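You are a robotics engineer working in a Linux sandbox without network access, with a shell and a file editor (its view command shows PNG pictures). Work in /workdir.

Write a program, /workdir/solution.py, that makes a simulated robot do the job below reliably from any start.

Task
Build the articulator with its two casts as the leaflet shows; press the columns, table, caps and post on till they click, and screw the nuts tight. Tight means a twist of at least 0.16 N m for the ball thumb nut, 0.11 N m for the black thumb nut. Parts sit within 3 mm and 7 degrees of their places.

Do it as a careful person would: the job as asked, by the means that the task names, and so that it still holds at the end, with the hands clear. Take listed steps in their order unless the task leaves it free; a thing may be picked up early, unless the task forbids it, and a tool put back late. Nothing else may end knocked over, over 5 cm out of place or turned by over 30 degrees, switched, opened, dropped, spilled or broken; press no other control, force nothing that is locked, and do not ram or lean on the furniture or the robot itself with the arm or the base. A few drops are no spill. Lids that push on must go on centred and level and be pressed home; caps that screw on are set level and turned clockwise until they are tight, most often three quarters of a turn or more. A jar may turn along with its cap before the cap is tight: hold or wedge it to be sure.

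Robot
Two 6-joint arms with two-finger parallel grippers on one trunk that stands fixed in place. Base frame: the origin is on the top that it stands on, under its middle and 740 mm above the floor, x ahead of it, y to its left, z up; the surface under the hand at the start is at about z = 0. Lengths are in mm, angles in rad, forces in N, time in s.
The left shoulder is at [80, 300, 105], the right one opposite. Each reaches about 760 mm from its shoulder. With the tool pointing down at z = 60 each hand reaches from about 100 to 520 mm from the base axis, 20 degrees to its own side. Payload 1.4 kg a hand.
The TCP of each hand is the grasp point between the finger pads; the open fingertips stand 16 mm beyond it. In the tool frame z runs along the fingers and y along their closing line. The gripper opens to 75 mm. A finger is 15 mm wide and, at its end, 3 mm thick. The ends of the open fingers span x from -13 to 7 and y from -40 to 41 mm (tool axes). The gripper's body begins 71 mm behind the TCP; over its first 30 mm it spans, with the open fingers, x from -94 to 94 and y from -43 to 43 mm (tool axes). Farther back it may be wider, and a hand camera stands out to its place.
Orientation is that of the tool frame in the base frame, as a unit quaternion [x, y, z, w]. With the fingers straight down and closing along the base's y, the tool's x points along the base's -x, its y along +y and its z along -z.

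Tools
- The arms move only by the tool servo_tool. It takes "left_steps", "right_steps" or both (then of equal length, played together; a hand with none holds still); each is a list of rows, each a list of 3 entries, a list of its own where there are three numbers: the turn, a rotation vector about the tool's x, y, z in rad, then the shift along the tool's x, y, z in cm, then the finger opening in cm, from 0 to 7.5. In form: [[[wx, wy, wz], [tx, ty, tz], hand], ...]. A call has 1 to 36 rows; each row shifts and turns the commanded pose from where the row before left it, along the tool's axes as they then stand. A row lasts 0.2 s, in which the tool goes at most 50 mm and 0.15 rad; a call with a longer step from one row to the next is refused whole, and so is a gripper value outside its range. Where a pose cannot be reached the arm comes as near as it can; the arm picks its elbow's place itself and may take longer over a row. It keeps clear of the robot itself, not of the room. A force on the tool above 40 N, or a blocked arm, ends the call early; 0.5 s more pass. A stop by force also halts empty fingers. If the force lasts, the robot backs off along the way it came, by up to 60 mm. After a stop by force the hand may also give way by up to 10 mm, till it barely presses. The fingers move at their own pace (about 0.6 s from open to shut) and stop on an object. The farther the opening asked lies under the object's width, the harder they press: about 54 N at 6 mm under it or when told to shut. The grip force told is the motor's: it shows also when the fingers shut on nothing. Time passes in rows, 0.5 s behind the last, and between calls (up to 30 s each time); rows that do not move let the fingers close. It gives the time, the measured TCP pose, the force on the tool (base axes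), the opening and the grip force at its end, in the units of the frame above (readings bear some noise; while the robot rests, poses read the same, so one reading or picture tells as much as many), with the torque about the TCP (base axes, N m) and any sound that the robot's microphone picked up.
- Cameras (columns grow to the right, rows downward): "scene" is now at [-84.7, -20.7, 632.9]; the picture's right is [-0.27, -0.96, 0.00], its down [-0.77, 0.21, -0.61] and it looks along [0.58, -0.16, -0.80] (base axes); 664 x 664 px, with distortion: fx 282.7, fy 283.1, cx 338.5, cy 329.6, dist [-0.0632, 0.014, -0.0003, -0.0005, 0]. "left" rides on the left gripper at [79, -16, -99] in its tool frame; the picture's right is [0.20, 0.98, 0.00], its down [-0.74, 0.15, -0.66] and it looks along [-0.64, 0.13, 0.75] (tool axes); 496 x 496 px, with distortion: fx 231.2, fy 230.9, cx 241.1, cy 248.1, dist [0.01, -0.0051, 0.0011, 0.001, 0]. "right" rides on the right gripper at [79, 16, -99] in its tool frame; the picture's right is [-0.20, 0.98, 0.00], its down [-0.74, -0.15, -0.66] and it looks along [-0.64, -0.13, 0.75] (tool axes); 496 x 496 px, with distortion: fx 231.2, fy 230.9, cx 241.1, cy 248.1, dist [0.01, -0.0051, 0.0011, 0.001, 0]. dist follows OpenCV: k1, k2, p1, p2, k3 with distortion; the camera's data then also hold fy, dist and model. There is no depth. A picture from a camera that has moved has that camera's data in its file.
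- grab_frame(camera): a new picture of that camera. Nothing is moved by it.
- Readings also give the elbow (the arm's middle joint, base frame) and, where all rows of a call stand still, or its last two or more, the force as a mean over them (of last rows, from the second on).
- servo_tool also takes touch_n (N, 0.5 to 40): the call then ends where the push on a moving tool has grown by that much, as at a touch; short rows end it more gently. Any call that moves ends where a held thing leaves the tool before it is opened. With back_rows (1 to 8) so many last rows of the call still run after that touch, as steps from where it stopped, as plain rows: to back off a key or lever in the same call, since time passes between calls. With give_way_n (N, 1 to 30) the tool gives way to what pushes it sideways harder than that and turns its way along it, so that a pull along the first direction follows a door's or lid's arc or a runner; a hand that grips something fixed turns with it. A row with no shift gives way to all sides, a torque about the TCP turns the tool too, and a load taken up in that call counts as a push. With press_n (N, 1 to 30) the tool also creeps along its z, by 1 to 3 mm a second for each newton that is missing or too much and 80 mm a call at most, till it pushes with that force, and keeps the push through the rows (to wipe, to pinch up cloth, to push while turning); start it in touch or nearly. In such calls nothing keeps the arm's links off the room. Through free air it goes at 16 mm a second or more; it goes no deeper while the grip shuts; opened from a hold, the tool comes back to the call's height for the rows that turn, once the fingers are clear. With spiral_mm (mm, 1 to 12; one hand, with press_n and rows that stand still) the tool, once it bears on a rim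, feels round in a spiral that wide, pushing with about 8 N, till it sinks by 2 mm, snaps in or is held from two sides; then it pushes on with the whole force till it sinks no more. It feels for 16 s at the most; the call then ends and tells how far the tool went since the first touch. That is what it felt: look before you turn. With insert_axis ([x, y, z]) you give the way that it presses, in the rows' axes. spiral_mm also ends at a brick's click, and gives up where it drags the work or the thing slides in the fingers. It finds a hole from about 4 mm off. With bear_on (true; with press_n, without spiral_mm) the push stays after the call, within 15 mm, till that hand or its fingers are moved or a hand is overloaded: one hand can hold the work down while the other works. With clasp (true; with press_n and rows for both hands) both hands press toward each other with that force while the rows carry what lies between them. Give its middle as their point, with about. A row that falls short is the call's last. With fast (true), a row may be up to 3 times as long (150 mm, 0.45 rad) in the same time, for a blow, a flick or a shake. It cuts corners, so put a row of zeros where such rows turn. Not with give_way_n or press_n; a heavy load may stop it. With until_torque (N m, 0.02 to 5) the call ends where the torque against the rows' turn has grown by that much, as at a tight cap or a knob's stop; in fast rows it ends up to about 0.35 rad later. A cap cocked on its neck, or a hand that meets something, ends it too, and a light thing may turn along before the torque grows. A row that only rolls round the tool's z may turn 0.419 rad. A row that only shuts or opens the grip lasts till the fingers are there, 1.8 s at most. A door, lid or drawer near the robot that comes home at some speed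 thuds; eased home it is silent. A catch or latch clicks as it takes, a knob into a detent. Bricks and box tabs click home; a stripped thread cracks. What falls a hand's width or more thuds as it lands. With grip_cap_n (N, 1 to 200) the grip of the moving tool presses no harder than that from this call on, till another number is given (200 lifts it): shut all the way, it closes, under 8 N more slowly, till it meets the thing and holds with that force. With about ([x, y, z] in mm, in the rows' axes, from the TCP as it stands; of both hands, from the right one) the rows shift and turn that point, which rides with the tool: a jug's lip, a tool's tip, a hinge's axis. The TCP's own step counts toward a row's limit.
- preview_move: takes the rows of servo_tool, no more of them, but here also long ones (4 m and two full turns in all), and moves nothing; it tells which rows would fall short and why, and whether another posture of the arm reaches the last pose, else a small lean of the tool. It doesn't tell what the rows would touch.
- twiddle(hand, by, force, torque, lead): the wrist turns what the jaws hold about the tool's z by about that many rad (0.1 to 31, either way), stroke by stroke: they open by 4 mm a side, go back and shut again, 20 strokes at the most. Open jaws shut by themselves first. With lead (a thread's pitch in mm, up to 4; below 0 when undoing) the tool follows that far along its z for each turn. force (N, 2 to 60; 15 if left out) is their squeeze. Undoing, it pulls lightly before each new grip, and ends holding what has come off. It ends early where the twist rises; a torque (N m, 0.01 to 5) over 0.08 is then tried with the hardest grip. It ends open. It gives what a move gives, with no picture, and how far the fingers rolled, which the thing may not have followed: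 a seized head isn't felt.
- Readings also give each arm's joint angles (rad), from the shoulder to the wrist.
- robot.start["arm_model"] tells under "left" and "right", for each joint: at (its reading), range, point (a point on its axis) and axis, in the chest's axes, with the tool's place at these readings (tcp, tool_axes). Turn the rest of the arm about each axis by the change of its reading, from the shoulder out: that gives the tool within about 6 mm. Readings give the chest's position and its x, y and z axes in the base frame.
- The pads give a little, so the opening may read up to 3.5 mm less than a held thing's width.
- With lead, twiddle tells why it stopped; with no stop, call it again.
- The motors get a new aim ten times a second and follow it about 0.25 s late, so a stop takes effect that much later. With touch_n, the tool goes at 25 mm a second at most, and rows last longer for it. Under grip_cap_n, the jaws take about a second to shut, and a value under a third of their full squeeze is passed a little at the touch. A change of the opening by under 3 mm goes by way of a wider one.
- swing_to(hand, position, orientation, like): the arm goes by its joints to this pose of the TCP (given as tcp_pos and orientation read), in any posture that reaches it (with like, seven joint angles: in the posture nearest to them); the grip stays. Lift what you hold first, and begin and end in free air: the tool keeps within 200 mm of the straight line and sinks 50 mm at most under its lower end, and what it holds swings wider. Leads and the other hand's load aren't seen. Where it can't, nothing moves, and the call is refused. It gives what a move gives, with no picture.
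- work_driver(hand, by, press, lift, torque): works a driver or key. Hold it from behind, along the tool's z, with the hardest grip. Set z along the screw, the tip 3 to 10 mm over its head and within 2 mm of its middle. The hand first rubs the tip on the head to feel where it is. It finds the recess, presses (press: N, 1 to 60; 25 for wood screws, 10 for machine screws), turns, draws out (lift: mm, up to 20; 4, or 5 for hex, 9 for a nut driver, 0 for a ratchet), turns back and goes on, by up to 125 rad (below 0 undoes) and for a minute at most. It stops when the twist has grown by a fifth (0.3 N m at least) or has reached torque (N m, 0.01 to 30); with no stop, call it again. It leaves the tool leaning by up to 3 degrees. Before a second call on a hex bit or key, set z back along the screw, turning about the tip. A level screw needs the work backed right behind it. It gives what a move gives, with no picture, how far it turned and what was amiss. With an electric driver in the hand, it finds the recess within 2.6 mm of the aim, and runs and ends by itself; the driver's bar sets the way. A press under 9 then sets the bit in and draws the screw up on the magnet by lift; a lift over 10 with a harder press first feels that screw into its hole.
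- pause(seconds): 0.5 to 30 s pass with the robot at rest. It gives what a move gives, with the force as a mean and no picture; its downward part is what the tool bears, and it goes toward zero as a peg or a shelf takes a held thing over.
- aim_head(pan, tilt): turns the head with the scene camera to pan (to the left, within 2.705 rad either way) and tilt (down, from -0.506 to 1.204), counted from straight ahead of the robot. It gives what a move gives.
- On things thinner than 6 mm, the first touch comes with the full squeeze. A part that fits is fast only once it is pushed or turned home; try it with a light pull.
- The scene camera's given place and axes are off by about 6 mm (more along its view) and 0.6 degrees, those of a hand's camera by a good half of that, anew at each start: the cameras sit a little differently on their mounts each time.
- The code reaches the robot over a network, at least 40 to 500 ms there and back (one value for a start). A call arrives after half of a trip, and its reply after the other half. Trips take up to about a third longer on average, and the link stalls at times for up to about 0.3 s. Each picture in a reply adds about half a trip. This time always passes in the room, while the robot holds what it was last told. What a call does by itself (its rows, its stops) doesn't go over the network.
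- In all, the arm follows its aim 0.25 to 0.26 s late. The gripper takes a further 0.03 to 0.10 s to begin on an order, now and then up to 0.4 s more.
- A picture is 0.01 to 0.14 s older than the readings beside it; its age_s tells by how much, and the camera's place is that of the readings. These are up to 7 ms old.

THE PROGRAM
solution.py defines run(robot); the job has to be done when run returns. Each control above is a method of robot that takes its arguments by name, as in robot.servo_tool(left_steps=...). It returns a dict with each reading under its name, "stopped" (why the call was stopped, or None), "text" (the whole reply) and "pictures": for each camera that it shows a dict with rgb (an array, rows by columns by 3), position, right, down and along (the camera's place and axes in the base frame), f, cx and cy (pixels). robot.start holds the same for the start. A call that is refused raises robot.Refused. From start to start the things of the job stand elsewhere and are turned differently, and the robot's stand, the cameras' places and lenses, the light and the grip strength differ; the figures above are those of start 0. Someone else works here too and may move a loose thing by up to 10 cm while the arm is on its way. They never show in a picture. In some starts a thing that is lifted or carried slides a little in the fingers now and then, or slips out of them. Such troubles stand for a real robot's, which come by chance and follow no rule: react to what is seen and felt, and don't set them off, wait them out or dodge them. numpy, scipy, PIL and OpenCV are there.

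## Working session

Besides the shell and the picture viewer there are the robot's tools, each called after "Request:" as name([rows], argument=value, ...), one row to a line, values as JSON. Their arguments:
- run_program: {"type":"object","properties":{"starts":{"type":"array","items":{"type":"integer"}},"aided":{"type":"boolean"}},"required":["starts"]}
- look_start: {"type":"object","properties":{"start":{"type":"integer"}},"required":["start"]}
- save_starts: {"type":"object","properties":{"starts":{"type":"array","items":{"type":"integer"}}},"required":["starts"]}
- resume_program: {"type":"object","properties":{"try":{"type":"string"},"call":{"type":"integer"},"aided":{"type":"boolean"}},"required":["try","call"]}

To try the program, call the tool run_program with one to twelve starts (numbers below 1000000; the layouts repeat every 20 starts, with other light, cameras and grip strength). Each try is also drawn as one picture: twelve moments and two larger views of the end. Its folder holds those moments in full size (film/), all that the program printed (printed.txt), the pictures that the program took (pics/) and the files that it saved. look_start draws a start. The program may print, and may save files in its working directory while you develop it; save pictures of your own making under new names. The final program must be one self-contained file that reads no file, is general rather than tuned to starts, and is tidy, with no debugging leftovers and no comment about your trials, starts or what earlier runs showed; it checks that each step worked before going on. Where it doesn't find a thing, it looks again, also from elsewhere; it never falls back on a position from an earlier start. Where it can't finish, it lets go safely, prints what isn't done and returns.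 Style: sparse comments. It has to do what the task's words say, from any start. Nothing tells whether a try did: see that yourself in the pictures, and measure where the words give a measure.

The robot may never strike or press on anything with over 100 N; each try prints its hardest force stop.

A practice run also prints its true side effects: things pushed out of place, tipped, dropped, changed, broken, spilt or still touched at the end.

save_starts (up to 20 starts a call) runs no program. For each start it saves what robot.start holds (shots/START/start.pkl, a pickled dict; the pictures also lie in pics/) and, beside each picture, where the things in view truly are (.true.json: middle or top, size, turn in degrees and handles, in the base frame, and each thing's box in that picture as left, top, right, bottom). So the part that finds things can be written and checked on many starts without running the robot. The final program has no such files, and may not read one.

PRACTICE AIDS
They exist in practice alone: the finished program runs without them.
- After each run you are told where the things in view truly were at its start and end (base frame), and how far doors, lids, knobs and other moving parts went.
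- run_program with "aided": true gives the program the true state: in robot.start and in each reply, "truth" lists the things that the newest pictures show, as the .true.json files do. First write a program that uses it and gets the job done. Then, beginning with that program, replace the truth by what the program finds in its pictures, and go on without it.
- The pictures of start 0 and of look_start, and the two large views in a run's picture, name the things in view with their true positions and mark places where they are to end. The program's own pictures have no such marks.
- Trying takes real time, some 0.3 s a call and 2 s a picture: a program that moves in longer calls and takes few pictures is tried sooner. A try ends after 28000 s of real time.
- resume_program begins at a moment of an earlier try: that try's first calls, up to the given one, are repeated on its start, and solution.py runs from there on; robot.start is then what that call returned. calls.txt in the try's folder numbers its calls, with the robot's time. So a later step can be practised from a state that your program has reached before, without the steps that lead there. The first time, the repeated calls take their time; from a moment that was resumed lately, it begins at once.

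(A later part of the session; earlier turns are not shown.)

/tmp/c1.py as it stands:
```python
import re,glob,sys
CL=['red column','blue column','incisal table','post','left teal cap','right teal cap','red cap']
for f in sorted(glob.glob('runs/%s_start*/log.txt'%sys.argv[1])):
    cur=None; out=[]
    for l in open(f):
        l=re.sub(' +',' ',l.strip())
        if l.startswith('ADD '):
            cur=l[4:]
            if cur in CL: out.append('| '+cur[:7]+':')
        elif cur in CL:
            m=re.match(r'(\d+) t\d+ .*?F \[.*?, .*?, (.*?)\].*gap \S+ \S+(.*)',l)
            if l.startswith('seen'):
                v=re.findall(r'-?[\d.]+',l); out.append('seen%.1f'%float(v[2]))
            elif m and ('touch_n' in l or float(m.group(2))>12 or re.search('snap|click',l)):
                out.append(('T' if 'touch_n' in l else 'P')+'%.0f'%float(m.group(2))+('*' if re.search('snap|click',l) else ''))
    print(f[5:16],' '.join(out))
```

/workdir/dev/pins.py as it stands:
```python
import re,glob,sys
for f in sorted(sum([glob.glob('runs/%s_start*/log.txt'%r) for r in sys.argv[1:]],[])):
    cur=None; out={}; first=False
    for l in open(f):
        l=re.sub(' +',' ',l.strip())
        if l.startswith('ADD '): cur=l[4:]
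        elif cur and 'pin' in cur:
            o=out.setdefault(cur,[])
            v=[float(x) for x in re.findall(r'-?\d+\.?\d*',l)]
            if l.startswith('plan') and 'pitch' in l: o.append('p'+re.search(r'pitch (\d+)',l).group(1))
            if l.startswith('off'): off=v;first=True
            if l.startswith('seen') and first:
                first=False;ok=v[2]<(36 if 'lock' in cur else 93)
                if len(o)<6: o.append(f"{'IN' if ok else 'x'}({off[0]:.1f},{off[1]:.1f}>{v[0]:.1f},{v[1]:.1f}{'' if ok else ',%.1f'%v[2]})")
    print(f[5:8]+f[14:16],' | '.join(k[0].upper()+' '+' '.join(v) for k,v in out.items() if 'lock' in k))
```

```bash
cd /workdir; grep -l leant runs/021*/log.txt; python3 dev/pins.py 021; python3 /tmp/c1.py 021 | head -40; ls runs/021_start72/film; grep -h -i "hardest" -r runs/021_start72/*.txt | head -3
```

```text
02172 L p24 IN(-1.8,-0.9>0.5,1.7) | R p24 IN(0.3,0.0>1.1,1.4)
02173 L p24 IN(0.4,0.4>-0.0,1.5) | R p24 IN(-0.1,-0.2>0.7,1.3)
02174 L p24 IN(-0.5,-1.4>0.1,0.9) | R p24 IN(-0.8,-0.4>1.0,1.4)
02175 L p24 IN(-0.5,-1.2>0.1,0.6) | R p24 IN(-0.9,-1.6>0.6,1.1)
02176 L p24 IN(-1.1,-0.0>0.4,0.8) | R p24 IN(-1.1,-0.5>1.0,0.9)
02177 L p24 IN(-2.1,-2.0>0.1,0.6) | R p24 IN(-1.8,-1.0>0.8,1.6)
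02178 L p16 IN(-2.0,-1.8>0.3,0.3) | R p24 IN(-2.0,-0.3>0.1,0.8)
02179 L p16 IN(-1.7,-0.5>0.1,1.2) | R p24 IN(-0.5,0.8>0.9,1.5)
02180 L p16 IN(-2.6,-2.3>0.3,0.6) | R p24 IN(0.0,-1.0>0.4,1.5)
02181 L p16 IN(-0.8,-1.1>1.1,0.1) | R p24 IN(-1.0,0.6>0.0,1.6)
02182 L p24 IN(0.9,0.2>0.2,2.0) | R p24 IN(-1.5,-1.1>0.2,1.5)
02183 L p24 IN(-2.5,-0.6>-0.0,1.9) | R p24 IN(-1.0,-0.2>1.3,1.1)
021_start72 | red col: T12* seen-0.5 | blue co: T6* seen-0.0 | incisal: T10* seen-1.0 | post: T9* seen-0.7 | left te: T10 seen1.6 P21* | right t: T10* seen-0.6 | red cap: T-0* seen1.1
021_start73 | red col: T10* seen-0.3 | blue co: T8* seen0.4 | incisal: T-2* seen-0.1 | post: T9* seen-0.3 | left te: T9 seen1.5 P18* | right t: T11* seen-0.9 | red cap: T13* seen0.0
021_start74 | red col: T11* seen0.1 | blue co: T7* seen0.4 | incisal: T9* seen-0.3 | post: T8* seen0.5 | left te: T10 seen1.1 P19* | right t: T11* seen-0.8 | red cap: T14* seen0.2
021_start75 | red col: T8* seen-0.5 | blue co: T7* seen-0.0 | incisal: T0* seen0.2 | post: T10* seen0.5 | left te: T10 seen0.9 P20* | right t: T7* seen-0.1 | red cap: T14* seen0.4
021_start76 | red col: T11* seen-0.2 | blue co: T6* seen0.0 | incisal: T11* seen-0.2 | post: T10* seen-0.4 | left te: T8 seen1.3 P20* | right t: T10* seen-0.4 | red cap: T10* seen-0.3
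021_start77 | red col: T8* seen-0.2 | blue co: T9* seen-0.1 | incisal: T8* seen-0.8 | post: T8* seen-0.1 | left te: T10 seen1.2 P19* | right t: T8* seen-1.3 | red cap: T-2* seen0.5
021_start78 | red col: T10* seen-0.7 | blue co: T8* seen-0.2 | incisal: T8* seen-0.7 | post: T8* seen-0.3 | left te: T10 seen1.2 P14* | right t: T10* seen-0.7 | red cap: T-1* seen0.6
021_start79 | red col: T8* seen-0.2 | blue co: T8* seen-0.1 | incisal: T9* seen-0.4 | post: T5* seen-0.8 | left te: T10 seen1.3 P18* | right t: T8* seen-0.8 | red cap: T11* seen-0.9
021_start80 | red col: T7* seen0.1 | blue co: T6* seen-0.4 | incisal: T7* seen-0.3 | post: T9* seen-0.1 | left te: T9 seen0.9 P14* | right t: T10* seen-0.9 | red cap: T10* seen-0.0
021_start81 | red col: T-1 seen9.9 T1 seen9.7 T-0 seen9.3 T-2 seen9.2 T3 seen9.1 T0 seen8.9 T-1 seen8.9 T-1 seen8.8 T6* seen-3.8 | blue co: T8* seen-0.4 | incisal: T8* seen-1.4 | post: T7* seen-0.9 | left te: T11 seen1.1 P17* | right t: T14* seen-1.1 | red cap: T12* seen-0.2
021_start82 | red col: T8* seen-0.7 | blue co: T9* seen-0.2 | incisal: T10* seen-0.5 | post: T8* seen-0.4 | left te: T10 seen1.2 P19* | right t: T9* seen-0.6 | red cap: T15* seen-0.1
021_start83 | red col: T8* seen0.0 | blue co: T6* seen0.7 | incisal: T11* seen-0.1 | post: T6* seen-0.4 | left te: T10 seen1.3 P18* | right t: T12* seen-1.1 | red cap: T1 seen8.2 T10* seen-0.4
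00_0s.png
01_34s.png
02_72s.png
03_116s.png
04_167s.png
05_241s.png
06_301s.png
07_425s.png
08_592s.png
09_734s.png
10_867s.png
11_1004s.png
```

View /workdir/runs/021_start81/film.png

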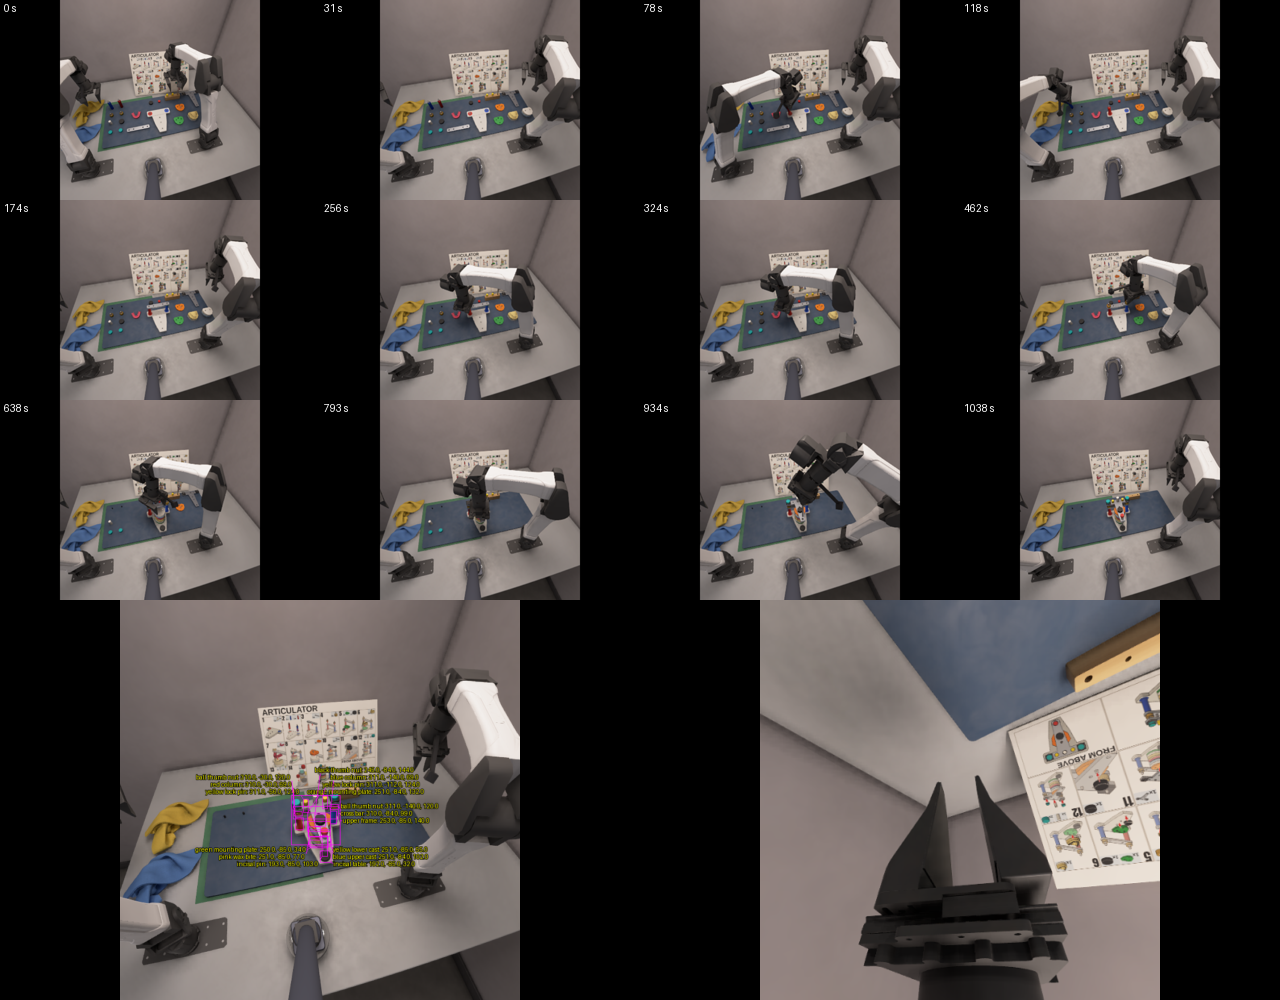

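```bash
cd /workdir && ls && ls dev src && wc -l src/*.py && cat dev/build.py
```

```text
dev
pics
runs
shots
solution.py
src
start0
dev:
C.pkl
C2.pkl
V.pkl
X.npy
ba.py
ba2.py
base0.py
build.py
c12.pkl
cam.py
col.pkl
dims.json
ed.py
fing.py
fing2.py
fr.py
fr2.py
k0.py
k1.py
k2.py
k3.py
lg.sh
lib.py
lp.sh
m1.py
m2.py
m3.py
m4.py
m5.py
m6.py
m7.py
models.py
ortho.py
ov.py
pins.py
rc.py
rc2.py
rect.py
rp.py
sheet.py
sim.py
src_016
src_017
src_018
src_019
src_020
src_021
t1.py
t10.py
t11.py
t12.py
t13.py
t2.py
t3.py
t4.py
t5.py
t6.py
t7.py
t8.py
t9.py
u1.py
u2.py
u3.py
u4.py
wrap.py
x0.npy
zo.py
zoom.py

src:
a_geom.py
b_arm.py
c_cam.py
d_parts.py
e_world.py
f_view.py
g_hunt.py
h_arms.py
i_plan.py
j_eyes.py
k_job.py
   315 src/a_geom.py
    58 src/b_arm.py
   105 src/c_cam.py
   172 src/d_parts.py
   214 src/e_world.py
   212 src/f_view.py
   175 src/g_hunt.py
   207 src/h_arms.py
   121 src/i_plan.py
   185 src/j_eyes.py
   480 src/k_job.py
  2244 total
import sys,glob
s=''.join(open(f).read() for f in sorted(glob.glob('/workdir/src/[a-z]_*.py')))
if len(sys.argv)>1: s+=open('/workdir/dev/wrap.py').read()+'\n'+open(sys.argv[1]).read()
open('/workdir/solution.py','w').write(s);compile(s,'solution.py','exec');print(len(s.split('\n')),'lines')
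```

```bash
cd /workdir && cat src/k_job.py
```

```text
# ---------------------------------------------------------------- the job

TRIES, PRESSES = 14, 3
DROPS = (0, 22)
# The tip of a held pin looks this much farther from the camera than it is.
TIP_ERROR = 1.6
FEELERS = ((0, 0), (0, 0), (1.7, 0), (-1.7, 0), (0, 1.7), (0, -1.7))
# How far aside and how tilted a part may look, by its kind of joint, and still be on its pegs.
LEEWAY = {'rest': (2.5, .1), 'pin': (5, .1), 'click': (6, .2), 'screw': (6, .2)}


class Job:
    def __init__(self, robot):
        self.world, self.chance = World(robot.start, SHAPES), np.random.default_rng(0)
        self.arms = Arms(robot, self.world)
        self.eyes = Eyes(robot, self.world, self.arms)
        self.balks, self.presses = 0, Counter()

    def seat_of(self, name):
        return self.world.at(PARTS[name].on) @ pose(PARTS[name].seat)

    def miss(self, name, target=None):
        """How far a part is from its seat, or from another target."""
        T = self.world.at(name)
        return between(nearest(self.seat_of(name) if target is None else target, PARTS[name].turns, T), T)

    def engaged(self, name):
        """How far a part reaches over its pegs or into its hole."""
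        off = self.miss(name)
        return max(PARTS[name].depth - off[2], 0) * (norm(off[:2]) < 15 and off[2] > -5)

    def on_peg(self, name):
        part = PARTS[name]
        if not (self.world.known(name) and self.world.known(part.on)) or name in self.arms.load.values():
            return False
        off, (shift, tilt) = self.miss(name), LEEWAY[part.joint]
        aside = off[:2] + cross(off[3:], part.depth * UP * (name in PINS))[:2]
        return norm(aside) < shift and off[2] < part.depth and norm(off[3:]) < tilt

    def in_place(self, name):
        if name in self.eyes.fast:
            return self.world.known(name)
        return PARTS[name].joint in ('rest', 'pin') and self.on_peg(name) and self.miss(name)[2] < 2.5

    def due(self):
        return [name for name in PARTS if not self.in_place(name)]

    def fasten(self, name):
        self.world.attach(name, PARTS[name].on)
        self.eyes.fast.add(name)

    def top(self, name, T):
        """How far a part stands up above the fingertips of a hand at T."""
        return carry(self.world.at(name), SHAPES[name].corners)[:, 2].max() - carry(T, PAD)[2] + 3

    def reach(self, name, plan):
        """Brings the open fingers round a part by sight. They keep the lean that was planned."""
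        world, arms, eyes, hand, opening = self.world, self.arms, self.eyes, plan.hand, min(plan.grip.width + 14, 75)

        def goal(height=0.):
            T = nearest(world.at(name), TURNS[name], plan.pose @ inv(plan.grasp)) @ plan.grasp
            change = between(plan.pose, T)
            if not world.known(name) or norm(change[:3]) > 12 or norm(change[3:5]) > .15:
                raise Trouble(f'the {name} is not where it was')
            R = rot(UP * change[5]) @ plan.pose[:3, :3]
            return pose(carry(T, PAD) - R @ PAD + height * unit(UP - R[2, 1] * R[:, 1]), R)

        world.tried[hand].append(plan.pose)
        arms.park(HANDS[hand == 'left'])
        top = self.top(name, plan.pose)
        arms.travel(hand, above(world, hand, goal(max(top + 12, 40)), 0), opening)
        world.loosen(name, spread(1, 0, 0, .03) * (world.nodes[name].parent == 'board'))
        eyes.confirm(hand, name)
        if self.in_place(name):
            raise Trouble(f'the {name} is in its place after all')
        q = above(world, hand, goal(), 0, world.q[hand], .08, .005)
        if q is None or Space(world, hand, opening, without=[name], alone=True).clearance(q) < -1.5:
            raise Trouble(f'no room for the {hand} hand at the {name}')
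        arms.line(hand, goal(min(top + 3, 15)), goal(5))
        eyes.look(hand)
        arms.line(hand, goal(), step=3)
        if norm(carry(world.at(hand), PAD) - carry(goal(), PAD)) > 5:
            arms.lift(hand, top + 8)
            raise Trouble(f'the fingers do not get round the {name}')

    def check_grip(self, name, plan):
        if not -4.5 < self.world.gap[plan.hand] - plan.grip.width < 2:
            self.world.forget(name)
            raise Trouble(f'missed the {name}')

    def take(self, name, plan, rise):
        world, arms, hand = self.world, self.arms, plan.hand
        self.reach(name, plan)
        arms.play(hand, [0], False, grip_cap_n=200)
        self.check_grip(name, plan)
        twin = self.eyes.twin(name)
        if twin and (world.gap[hand] > TWIN_GAP) != (name == 'incisal table') and abs(plan.grasp[2, 1]) < .1:
            world.swap(name, twin)
            raise Trouble(f'this is the {twin}')
        if world.nodes[name].parent != 'board':
            world.loosen(world.root(name), spread(1, 0, 0, .015))
        # The fingers have centred the part and squared it to their pads.
        meant, middle, doubt = inv(plan.grasp), carry(plan.grasp, PAD), world.doubt(name, hand)
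        seen = nearest(world.relative(name, hand)[0], TURNS[name], meant)
        R = rot((0, between(meant, seen)[4], 0)) @ meant[:3, :3]
        world.put(name, hand, pose(carry(seen, middle) * (1, 0, 1) - R @ middle, R), np.zeros(6))
        world.loosen(name, np.hypot((.8, .3, .6, .008, .012, .008), doubt * (1, 0, 1, 0, 1, 0)), middle)
        arms.load[hand], self.balks = name, 0
        if rise:
            self.presses[name] = 0
            arms.lift(hand, rise)

    def carrying(self, hand, target, like):
        """The hand's pose near like that brings its load to target."""
        name = self.arms.load[hand]
        local = self.world.relative(name, hand)[0]
        T = nearest(target, TURNS[name], like @ local) @ inv(local)
        if norm(T[:3, 3] - like[:3, 3]) > 15 or angle(T[:3, 2], like[:3, 2]) > .3:
            raise Trouble(f'the {name} or its place has moved')
        return T

    def watch(self, hand):
        """Looks at the load and at what it goes onto."""
        name, due = self.arms.load[hand], self.due()
        match = self.eyes.look(hand).matches.get(name)
        for other in self.due():
            if other not in due or not self.world.known('base'):
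                raise Trouble(f'the {other} has lost its place')
        if telling(match) and match.edge < .5 and self.balks < 2:
            self.balks += 1
            raise Trouble(f'the {name} has turned in the fingers')

    def align(self, hand, target, like, height):
        """Brings the load down to a height over its target by sight."""
        for _ in range(3):
            goal = self.carrying(hand, target(), like)
            self.arms.line(hand, raised(goal, height + 6), raised(goal, height), step=6)
            self.watch(hand)
            off = self.miss(self.arms.load[hand], raised(target(), height))
            print('  off', off[:3], np.degrees(off[3:]), 'in hand', self.world.nodes[self.arms.load[hand]].local[:3, 3])
            if norm(off[:2]) < 3.5 and off[2] > -4 and norm(off[3:]) < .04:
                return

    def bring(self, hand, like, height):
        """Carries the load over to a pose. A pin is first shown beside the base, where its shaft stands out."""
        world, name = self.world, self.arms.load[hand]
        world.tried[hand].append(like)
        self.arms.park(HANDS[hand == 'left'])
        out = unit((like[:3, 3] - carry(world.at('base'), SHAPES['base'].middle)) * (1, 1, 0))
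        for aside in (45, 0) if name in PINS else (0,):
            self.arms.travel(hand, above(world, hand, pose(like[:3, 3] + aside * out, like[:3, :3]), height + 12))
            if aside or self.balks:
                world.loosen(name, (.5, .1, .5, .005, .03, .005), carry(inv(world.nodes[name].local), PAD))
            self.watch(hand)

    def release(self, hand, drop=0.):
        world, arms, name = self.world, self.arms, self.arms.load[hand]
        arms.load[hand] = None
        arms.lift(hand, self.top(name, world.at(hand)) + 8, raised(world.at(hand), -.5), world.gap[hand] + 9)
        world.sink(name, drop)
        world.loosen(name, spread(0, drop / 4, drop / 600, 0))
        self.eyes.confirm(hand, name)

    def spots(self, name, count=5):
        spots = free_spots(self.world, name)
        return [spots[i] for i in self.chance.choice(8 * count, count, replace=False)]

    def set_down(self, hand, ends=None):
        world, name = self.world, self.arms.load[hand]
        local = world.relative(name, hand)[0]
        space = Space(world, hand, min(world.gap[hand] + 9, 75), without=[name], alone=True)
        place = ends and stance(space, ends(inv(local)), 15) or stance(space, restings(world, name, inv(local), self.spots(name, 9)), 15)
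        if not place:
            raise Trouble(f'no place to set the {name} down')
        target = raised(place.pose @ local, -1)
        self.bring(hand, place.pose, 7)
        self.align(hand, lambda: target, place.pose, 7)
        self.arms.line(hand, raised(self.carrying(hand, target, place.pose), -3), step=2, free=False, touch_n=10)
        world.attach(name, 'board')
        world.loosen(name, spread(.7, 1.5, .02, .02))
        self.release(hand)
        if angle(SHAPES[name].settle(target[2, :3]), target[2, :3]) > .1:
            world.forget(name)

    def settle(self, name, sigma, height=0., about=(0, 0, 0)):
        """Takes in that a part is at, or straight over, its seat."""
        part = PARTS[name]
        seat = nearest(raised(pose(part.seat), height), part.turns, self.world.relative(name, part.on)[0])
        self.world.expect(name, part.on, seat, sigma, about)

    def push(self, hand, goal, end, step):
        """Goes down till the load bears on something, and tells how far it then is from its seat.
        What may have caught on its peg is not given up, for lifting it would tear off what is under it."""
        name = self.arms.load[hand]
        part = PARTS[name]
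        first = min(self.miss(name)[2] - 3, part.depth + 2)
        self.arms.line(hand, raised(goal, first), raised(goal, end), step=step, free=False, touch_n=14)
        if not (part.joint == 'click' and self.arms.clicked()):
            self.world.loosen('base', spread(.5, 0, 0, .006))
            (self.eyes.look if part.joint in ('click', 'screw') else self.watch)(hand)
        print('  seen', self.miss(name)[:3], np.degrees(self.miss(name)[3:]))
        return self.miss(name)

    def press(self, hand, goal):
        """Presses the load home, harder if it was pressed before."""
        self.arms.line(hand, raised(goal, -12 - 3 * self.presses[self.arms.load[hand]]), step=2, free=False)
        return True

    def press_again(self, name):
        """Takes a part on its peg anew, for it may have been held askew."""
        plan = self.choose(name, 15)
        if not plan:
            return self.make_room(name)
        self.arms.heard.clear()
        self.take(name, plan, 0)
        self.press(plan.hand, self.carrying(plan.hand, self.seat_of(name), plan.pose))
        return self.finish(plan.hand)

    def lower(self, hand, like, target):
        """Lowers a part onto its pegs, and presses it on if it is to click. Where it bears on a tip, it is rubbed round once."""
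        arms, name, rubbed = self.arms, self.arms.load[hand], False
        part = PARTS[name]
        rest, click = THREAD * (part.joint == 'screw'), part.joint == 'click'
        for count in range(4):
            off = self.push(hand, self.carrying(hand, target(), like), rest - 4, 2.5)
            if click and arms.clicked():
                return True
            goal = self.carrying(hand, target(), like)
            seated = norm(off[:2]) < LEEWAY[part.joint][0] and off[2] < (rest + .7 if rest else 3.5 if count or click else 1.8)
            if seated:
                return not click or self.press(hand, goal)
            if max(part.depth - 4, 4) < off[2] < part.depth + 2:
                if rubbed:
                    return False
                spiral = [flat(yaw=heading(-off) + k * np.pi / 4)[:3, 0] * (1.8 + k / 6) + (off[2] - 3) * UP for k in range(13)]
                arms.line(hand, *[pose(shift) @ goal for shift in spiral], step=2, free=False)
                rubbed = True
        return False

    def thread(self, hand, like, target, drop):
        """Lowers a pin through the frame by stages. Once it is in, the hole tells where it is."""
        name = self.arms.load[hand]
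        depth = PARTS[name].depth
        *aside, height = self.push(hand, self.carrying(hand, target(), like), depth - 7.5, 2.5)[:3]
        for count in range(4 * (height < depth - 3.3 and norm(aside) < 5)):
            self.world.loosen(name, spread(.5, 0, .005, 0))
            self.settle(name, spread(.6, 99, 1, 1), height, (depth - 5 - height) * UP)
            height = self.push(hand, self.carrying(hand, self.seat_of(name), like), max(height - 50, drop - 4), 4.5)[2]
            if height < drop + 2 + 2 * count:
                return True
        return False

    def fit(self, hand, like, drop):
        """Seats the load. Each new try makes up for the last miss, and feels a little to another side."""
        arms, name, trim = self.arms, self.arms.load[hand], np.zeros(6)
        part = PARTS[name]

        def target():
            seat = self.seat_of(name)
            sight = unit(seat[:3, 3] + part.depth * UP - self.world.at(hand + ' camera')[:3, 3]) * (1, 1, 0)
            return pose(TIP_ERROR * (name in PINS) * sight) @ nudge(seat, trim)

        self.bring(hand, like, part.depth + 7)
        for feeler in np.array(FEELERS) * (1 + self.balks / 2):
            trim[:2] += carry(flat(yaw=yaw_of(like)), (*feeler, 0))[:2]
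            arms.heard.clear()
            self.align(hand, target, like, part.depth + 7)
            if self.thread(hand, like, target, drop) if name in PINS else self.lower(hand, like, target):
                return self.finish(hand)
            trim[:2] = np.clip(-.7 * self.miss(name, target())[:2], -1.5, 1.5)
        self.balks += 1
        arms.lift(hand, part.depth + 8)
        if name in PLAIN and name in arms.fallen and self.balks > 1:
            self.world.flip(name)
        raise Trouble(f'the {name} does not go on')

    def finish(self, hand):
        """Lets a seated part go, and checks how it sits."""
        world, name = self.world, self.arms.load[hand]
        part = PARTS[name]
        if part.joint == 'click':
            world.loosen(name, spread(1, 1, .01, .01))
            world.loosen('base', spread(.5, 0, 0, .006))
            self.settle(name, spread(.7, 1, .02, 1))
        world.attach(name, part.on)
        world.loosen(name, spread(.7, 1.5, .02, .02))
        self.release(hand, self.miss(name)[2] * (name in PINS))
        print('  ends', world.nodes[name].local[:3, 3], np.degrees(rotvec(world.nodes[name].local)))
        if part.joint == 'click':
            self.presses[name] += PRESSES if self.arms.clicked() else 1
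        self.accept(name)
        if not self.on_peg(name):
            raise Trouble(f'the {name} does not sit right')
        if part.joint == 'click' and not self.arms.clicked():
            raise Trouble(f'no click was heard from the {name}')

    def accept(self, name):
        """Books a part that has clicked on or lies in its place, and what it now covers.
        A click between two calls goes unheard, so a part that stays down after some hard presses counts too."""
        world, part = self.world, PARTS[name]
        if self.presses[name] >= PRESSES and self.on_peg(name) and self.miss(name)[2] < 4:
            self.fasten(name)
            self.settle(name, spread(.1, .2, .003, 1))
        elif name in PINS and self.in_place(name):
            world.put(name, part.on, pose(part.seat), np.zeros(6))
            world.loosen(name, spread(.2, .3, .01, 0), (part.depth - 5) * UP)
        elif self.in_place(name):
            self.settle(name, spread(.8, .6, .008, 1))
        if name in COVERS and self.on_peg(name):
            self.fasten(COVERS[name])

    def twisting(self, name):
        """The plan for the hand that can turn farthest about a nut, and its poses along a stroke."""
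        world, grip, best = self.world, PARTS[name].grips[0], (None, [])
        G = grasp(grip, np.pi / 2, 0) @ pose((2.5, 0, 0))
        for hand in HANDS:
            space, run = Space(world, hand, grip.width + 12, without=[name], alone=True), []
            poses = [T @ G for T in alike(self.seat_of(name), 0)[::-1]]
            postures = [above(world, hand, T, THREAD, lean=.06, room=.01) for T in poses]
            free = [q is not None and abs(q[5]) < 1.9 and space.clearance(q) > 1 for q in postures]
            for T, ok in list(zip(poses, free)) * 2:
                run = run + [T] if ok else []
                best = (hand, run) if len(run) > len(best[1]) else best
        if len(best[1]) < 4:
            raise Trouble(f'no room to turn the {name}')
        return Plan(0, best[0], grip, G, best[1][0], None), best[1]

    def stroke(self, name, plan, run, **options):
        """Grips a nut and turns it, bearing on it a little so that nothing under it is pulled off; then goes back."""
        world, arms, hand = self.world, self.arms, plan.hand
        poses = [nearest(world.at(name), 0, T @ inv(plan.grasp)) @ plan.grasp for T in run]
        low = min(world.at(hand)[2, 3] - poses[0][2, 3], 0) - (3.5 if options.get('fast') else 1.5)
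        reply = arms.line(hand, poses[0], 0, *[raised(T, low) for T in poses], free=False, **options)
        self.check_grip(name, plan)
        done = int(np.argmin([norm(between(T, world.at(hand))[3:]) for T in poses]))
        arms.line(hand, raised(world.at(hand), -1), plan.grip.width + 10, *poses[done::-1], step=36, fast=True)
        world.sink(name, min(done / 24, max(self.miss(name)[2], 0)))
        world.loosen(name, spread(.05, .4, .002, 0))
        world.loosen('base', spread(1, 0, 0, .02))
        self.eyes.look(hand, [name])
        print('  stroke', done, self.miss(name)[:3], 'M', reply[hand + '_moment'][2], options, reply['stopped'][:50], 'base', world.nodes['base'].local[:2, 3], np.degrees(yaw_of(world.nodes['base'].local)).round(2))
        return reply[hand + '_moment'][2], 'torque grew' in reply['stopped']

    def screw(self, name):
        """Runs a nut down in long, light strokes. Once it is snug, short and firm ones go on till two have met enough twist.
        The fingers would slip before the thread could strip."""
        plan, run = self.twisting(name)
        enough, snug, proofs, idle, heights = TIGHT[name] + .06, 0, 0, [.09], []
        squeeze, extra = 4200 * enough / plan.grip.width, 0
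        self.reach(name, plan)
        while proofs < 2 and self.on_peg(name) and (len(heights) < 12 or heights[-1] < heights[-12] - .4):
            heights.append(self.miss(name)[2])
            if snug:
                twist, stopped = self.stroke(name, plan, run[:4], step=12, grip_cap_n=squeeze + extra, until_torque=enough)
            else:
                brake = {'until_torque': .1} if heights[-1] < 1.5 else {}
                twist, stopped = self.stroke(name, plan, run, step=36, grip_cap_n=22, fast=True, **brake)
            if heights[-1] > 3:
                idle.append(twist)
            elif snug and (stopped or twist > np.median(idle) + enough - .03):
                snug, proofs = 2, proofs + 1
            elif stopped or twist > np.median(idle) + .06:
                snug, extra = 2, min(extra + 4 * bool(snug), 12)
            else:
                snug, proofs = max(snug - 1, 0), 0
        if proofs == 2:
            self.fasten(name)
        self.arms.lift(plan.hand, self.top(name, self.world.at(plan.hand)) + 8)

    def make_room(self, name):
        """For a part that cannot be taken: looks at it again, and moves a loose neighbour away."""
        world = self.world
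        self.eyes.inspect(name)
        cloud = carry(world.at(name), SHAPES[name].cloud)
        gaps = {other: SHAPES[other].distance(carry(inv(world.at(other)), cloud), 60) for other in self.due()
                if other != name and world.known(other) and world.nodes[other].parent == 'board'}
        for other in sorted(gaps, key=gaps.get)[:3]:
            spots = self.spots(other)
            plan = gaps[other] < 45 and plan_move(world, other, 15, lambda G: restings(world, other, G, spots), 15)
            if plan:
                self.take(other, plan, 15)
                return self.set_down(plan.hand, plan.ends)
        raise Trouble(f'no way to take the {name}')

    def seatings(self, name, G, lift=0.):
        """The hand's poses at a part's seat. A pin may be let go higher, to drop the rest of its way."""
        seats = np.array(alike(self.seat_of(name), PARTS[name].turns))
        return [option for drop in DROPS[:None if name in PINS else 1]
                for option in priced([raised(T, lift + drop) @ G for T in seats], drop / 16)]

    def choose(self, name, rise):
        """Plans to seat a part, or to set it more upright; else to lay it where one of these can be done, or anywhere."""
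        world, spots = self.world, self.spots(name)

        def headway(places=None):
            most = tilt_of(places[0] if places else world.at(name)) - .3
            return (plan_move(world, name, rise, lambda G: self.seatings(name, G), PARTS[name].depth + 8, places)
                    or plan_move(world, name, rise, lambda G: restings(world, name, G, spots, most), 15, places))

        plan = headway()
        if not plan:
            places = layings(world, name, self.spots(name, 10))
            later = headway(places)
            plan = later and plan_move(world, name, rise, nearings(places, later.pose @ inv(later.grasp), TURNS[name]), 15)
        return plan or plan_move(world, name, rise, lambda G: restings(world, name, G, spots), 15)

    def add(self, name):
        """Takes the next action toward seating a part."""
        world, arms, part, ends = self.world, self.arms, PARTS[name], None
        for hand, load in arms.load.items():
            if load and (load != name or self.balks > 1):
                return self.set_down(hand)
        self.accept(name)
        if self.in_place(name):
            return None
        if part.joint == 'screw' and self.on_peg(name):
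            return self.screw(name)
        if part.joint == 'click' and self.on_peg(name) and self.presses[name] < PRESSES:
            return self.press_again(name)
        if name not in arms.load.values():
            rise = 42 if world.nodes[name].parent == 'rack' else 15 + self.engaged(name)
            plan = self.choose(name, rise)
            if not plan:
                return self.make_room(name)
            self.take(name, plan, rise)
            ends = plan.ends
        hand = world.nodes[name].parent
        space = Space(world, hand, min(world.gap[hand] + 9, 75), without=[name], alone=True)
        place = stance(space, self.seatings(name, inv(world.nodes[name].local), 2.5), part.depth + 3)
        if not place:
            return self.set_down(hand, ends)
        drop = (place.pose @ world.nodes[name].local - self.seat_of(name))[2, 3] - 2.5
        return self.fit(hand, raised(place.pose, -drop), drop)

    def free_hands(self):
        """Draws a load off its pegs; opens and lifts a hand that has shut without a load."""
        for hand, load in self.arms.load.items():
            if load and self.engaged(load):
                self.arms.lift(hand, self.engaged(load) + 15)
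            elif not load and self.arms.opening[hand] == 0:
                self.arms.lift(hand, 30, max(self.world.gap[hand] + 12, 30))

    def work(self):
        tries = Counter()
        self.eyes.discover()
        while self.due():
            name = self.due()[0]
            if not tries[name]:
                self.world.tried = {hand: [] for hand in HANDS}
            tries[name] += 1
            if tries[name] > TRIES:
                raise Defeat(f'giving up on the {name}')
            try:
                self.free_hands()
                self.eyes.search()
                if self.due()[:1] == [name]:
                    self.add(name)
            except Trouble as trouble:
                print(trouble)

    def wind_up(self, hand):
        """Sets down what a hand still holds, and draws it back."""
        for step in (self.free_hands, lambda: self.arms.load[hand] and self.set_down(hand), lambda: self.arms.park(hand)):
            try:
                step()
            except (Trouble, self.arms.robot.Refused) as trouble:
                print(trouble)


def run(robot):
    job = Job(robot)
    try:
        job.work()
    except (Trouble, Defeat, robot.Refused) as trouble:
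        print(trouble)
    for hand in HANDS:
        job.wind_up(hand)
    print('Not done: ' + ', '.join(job.due()) if job.due() else 'The articulator is built.')
```

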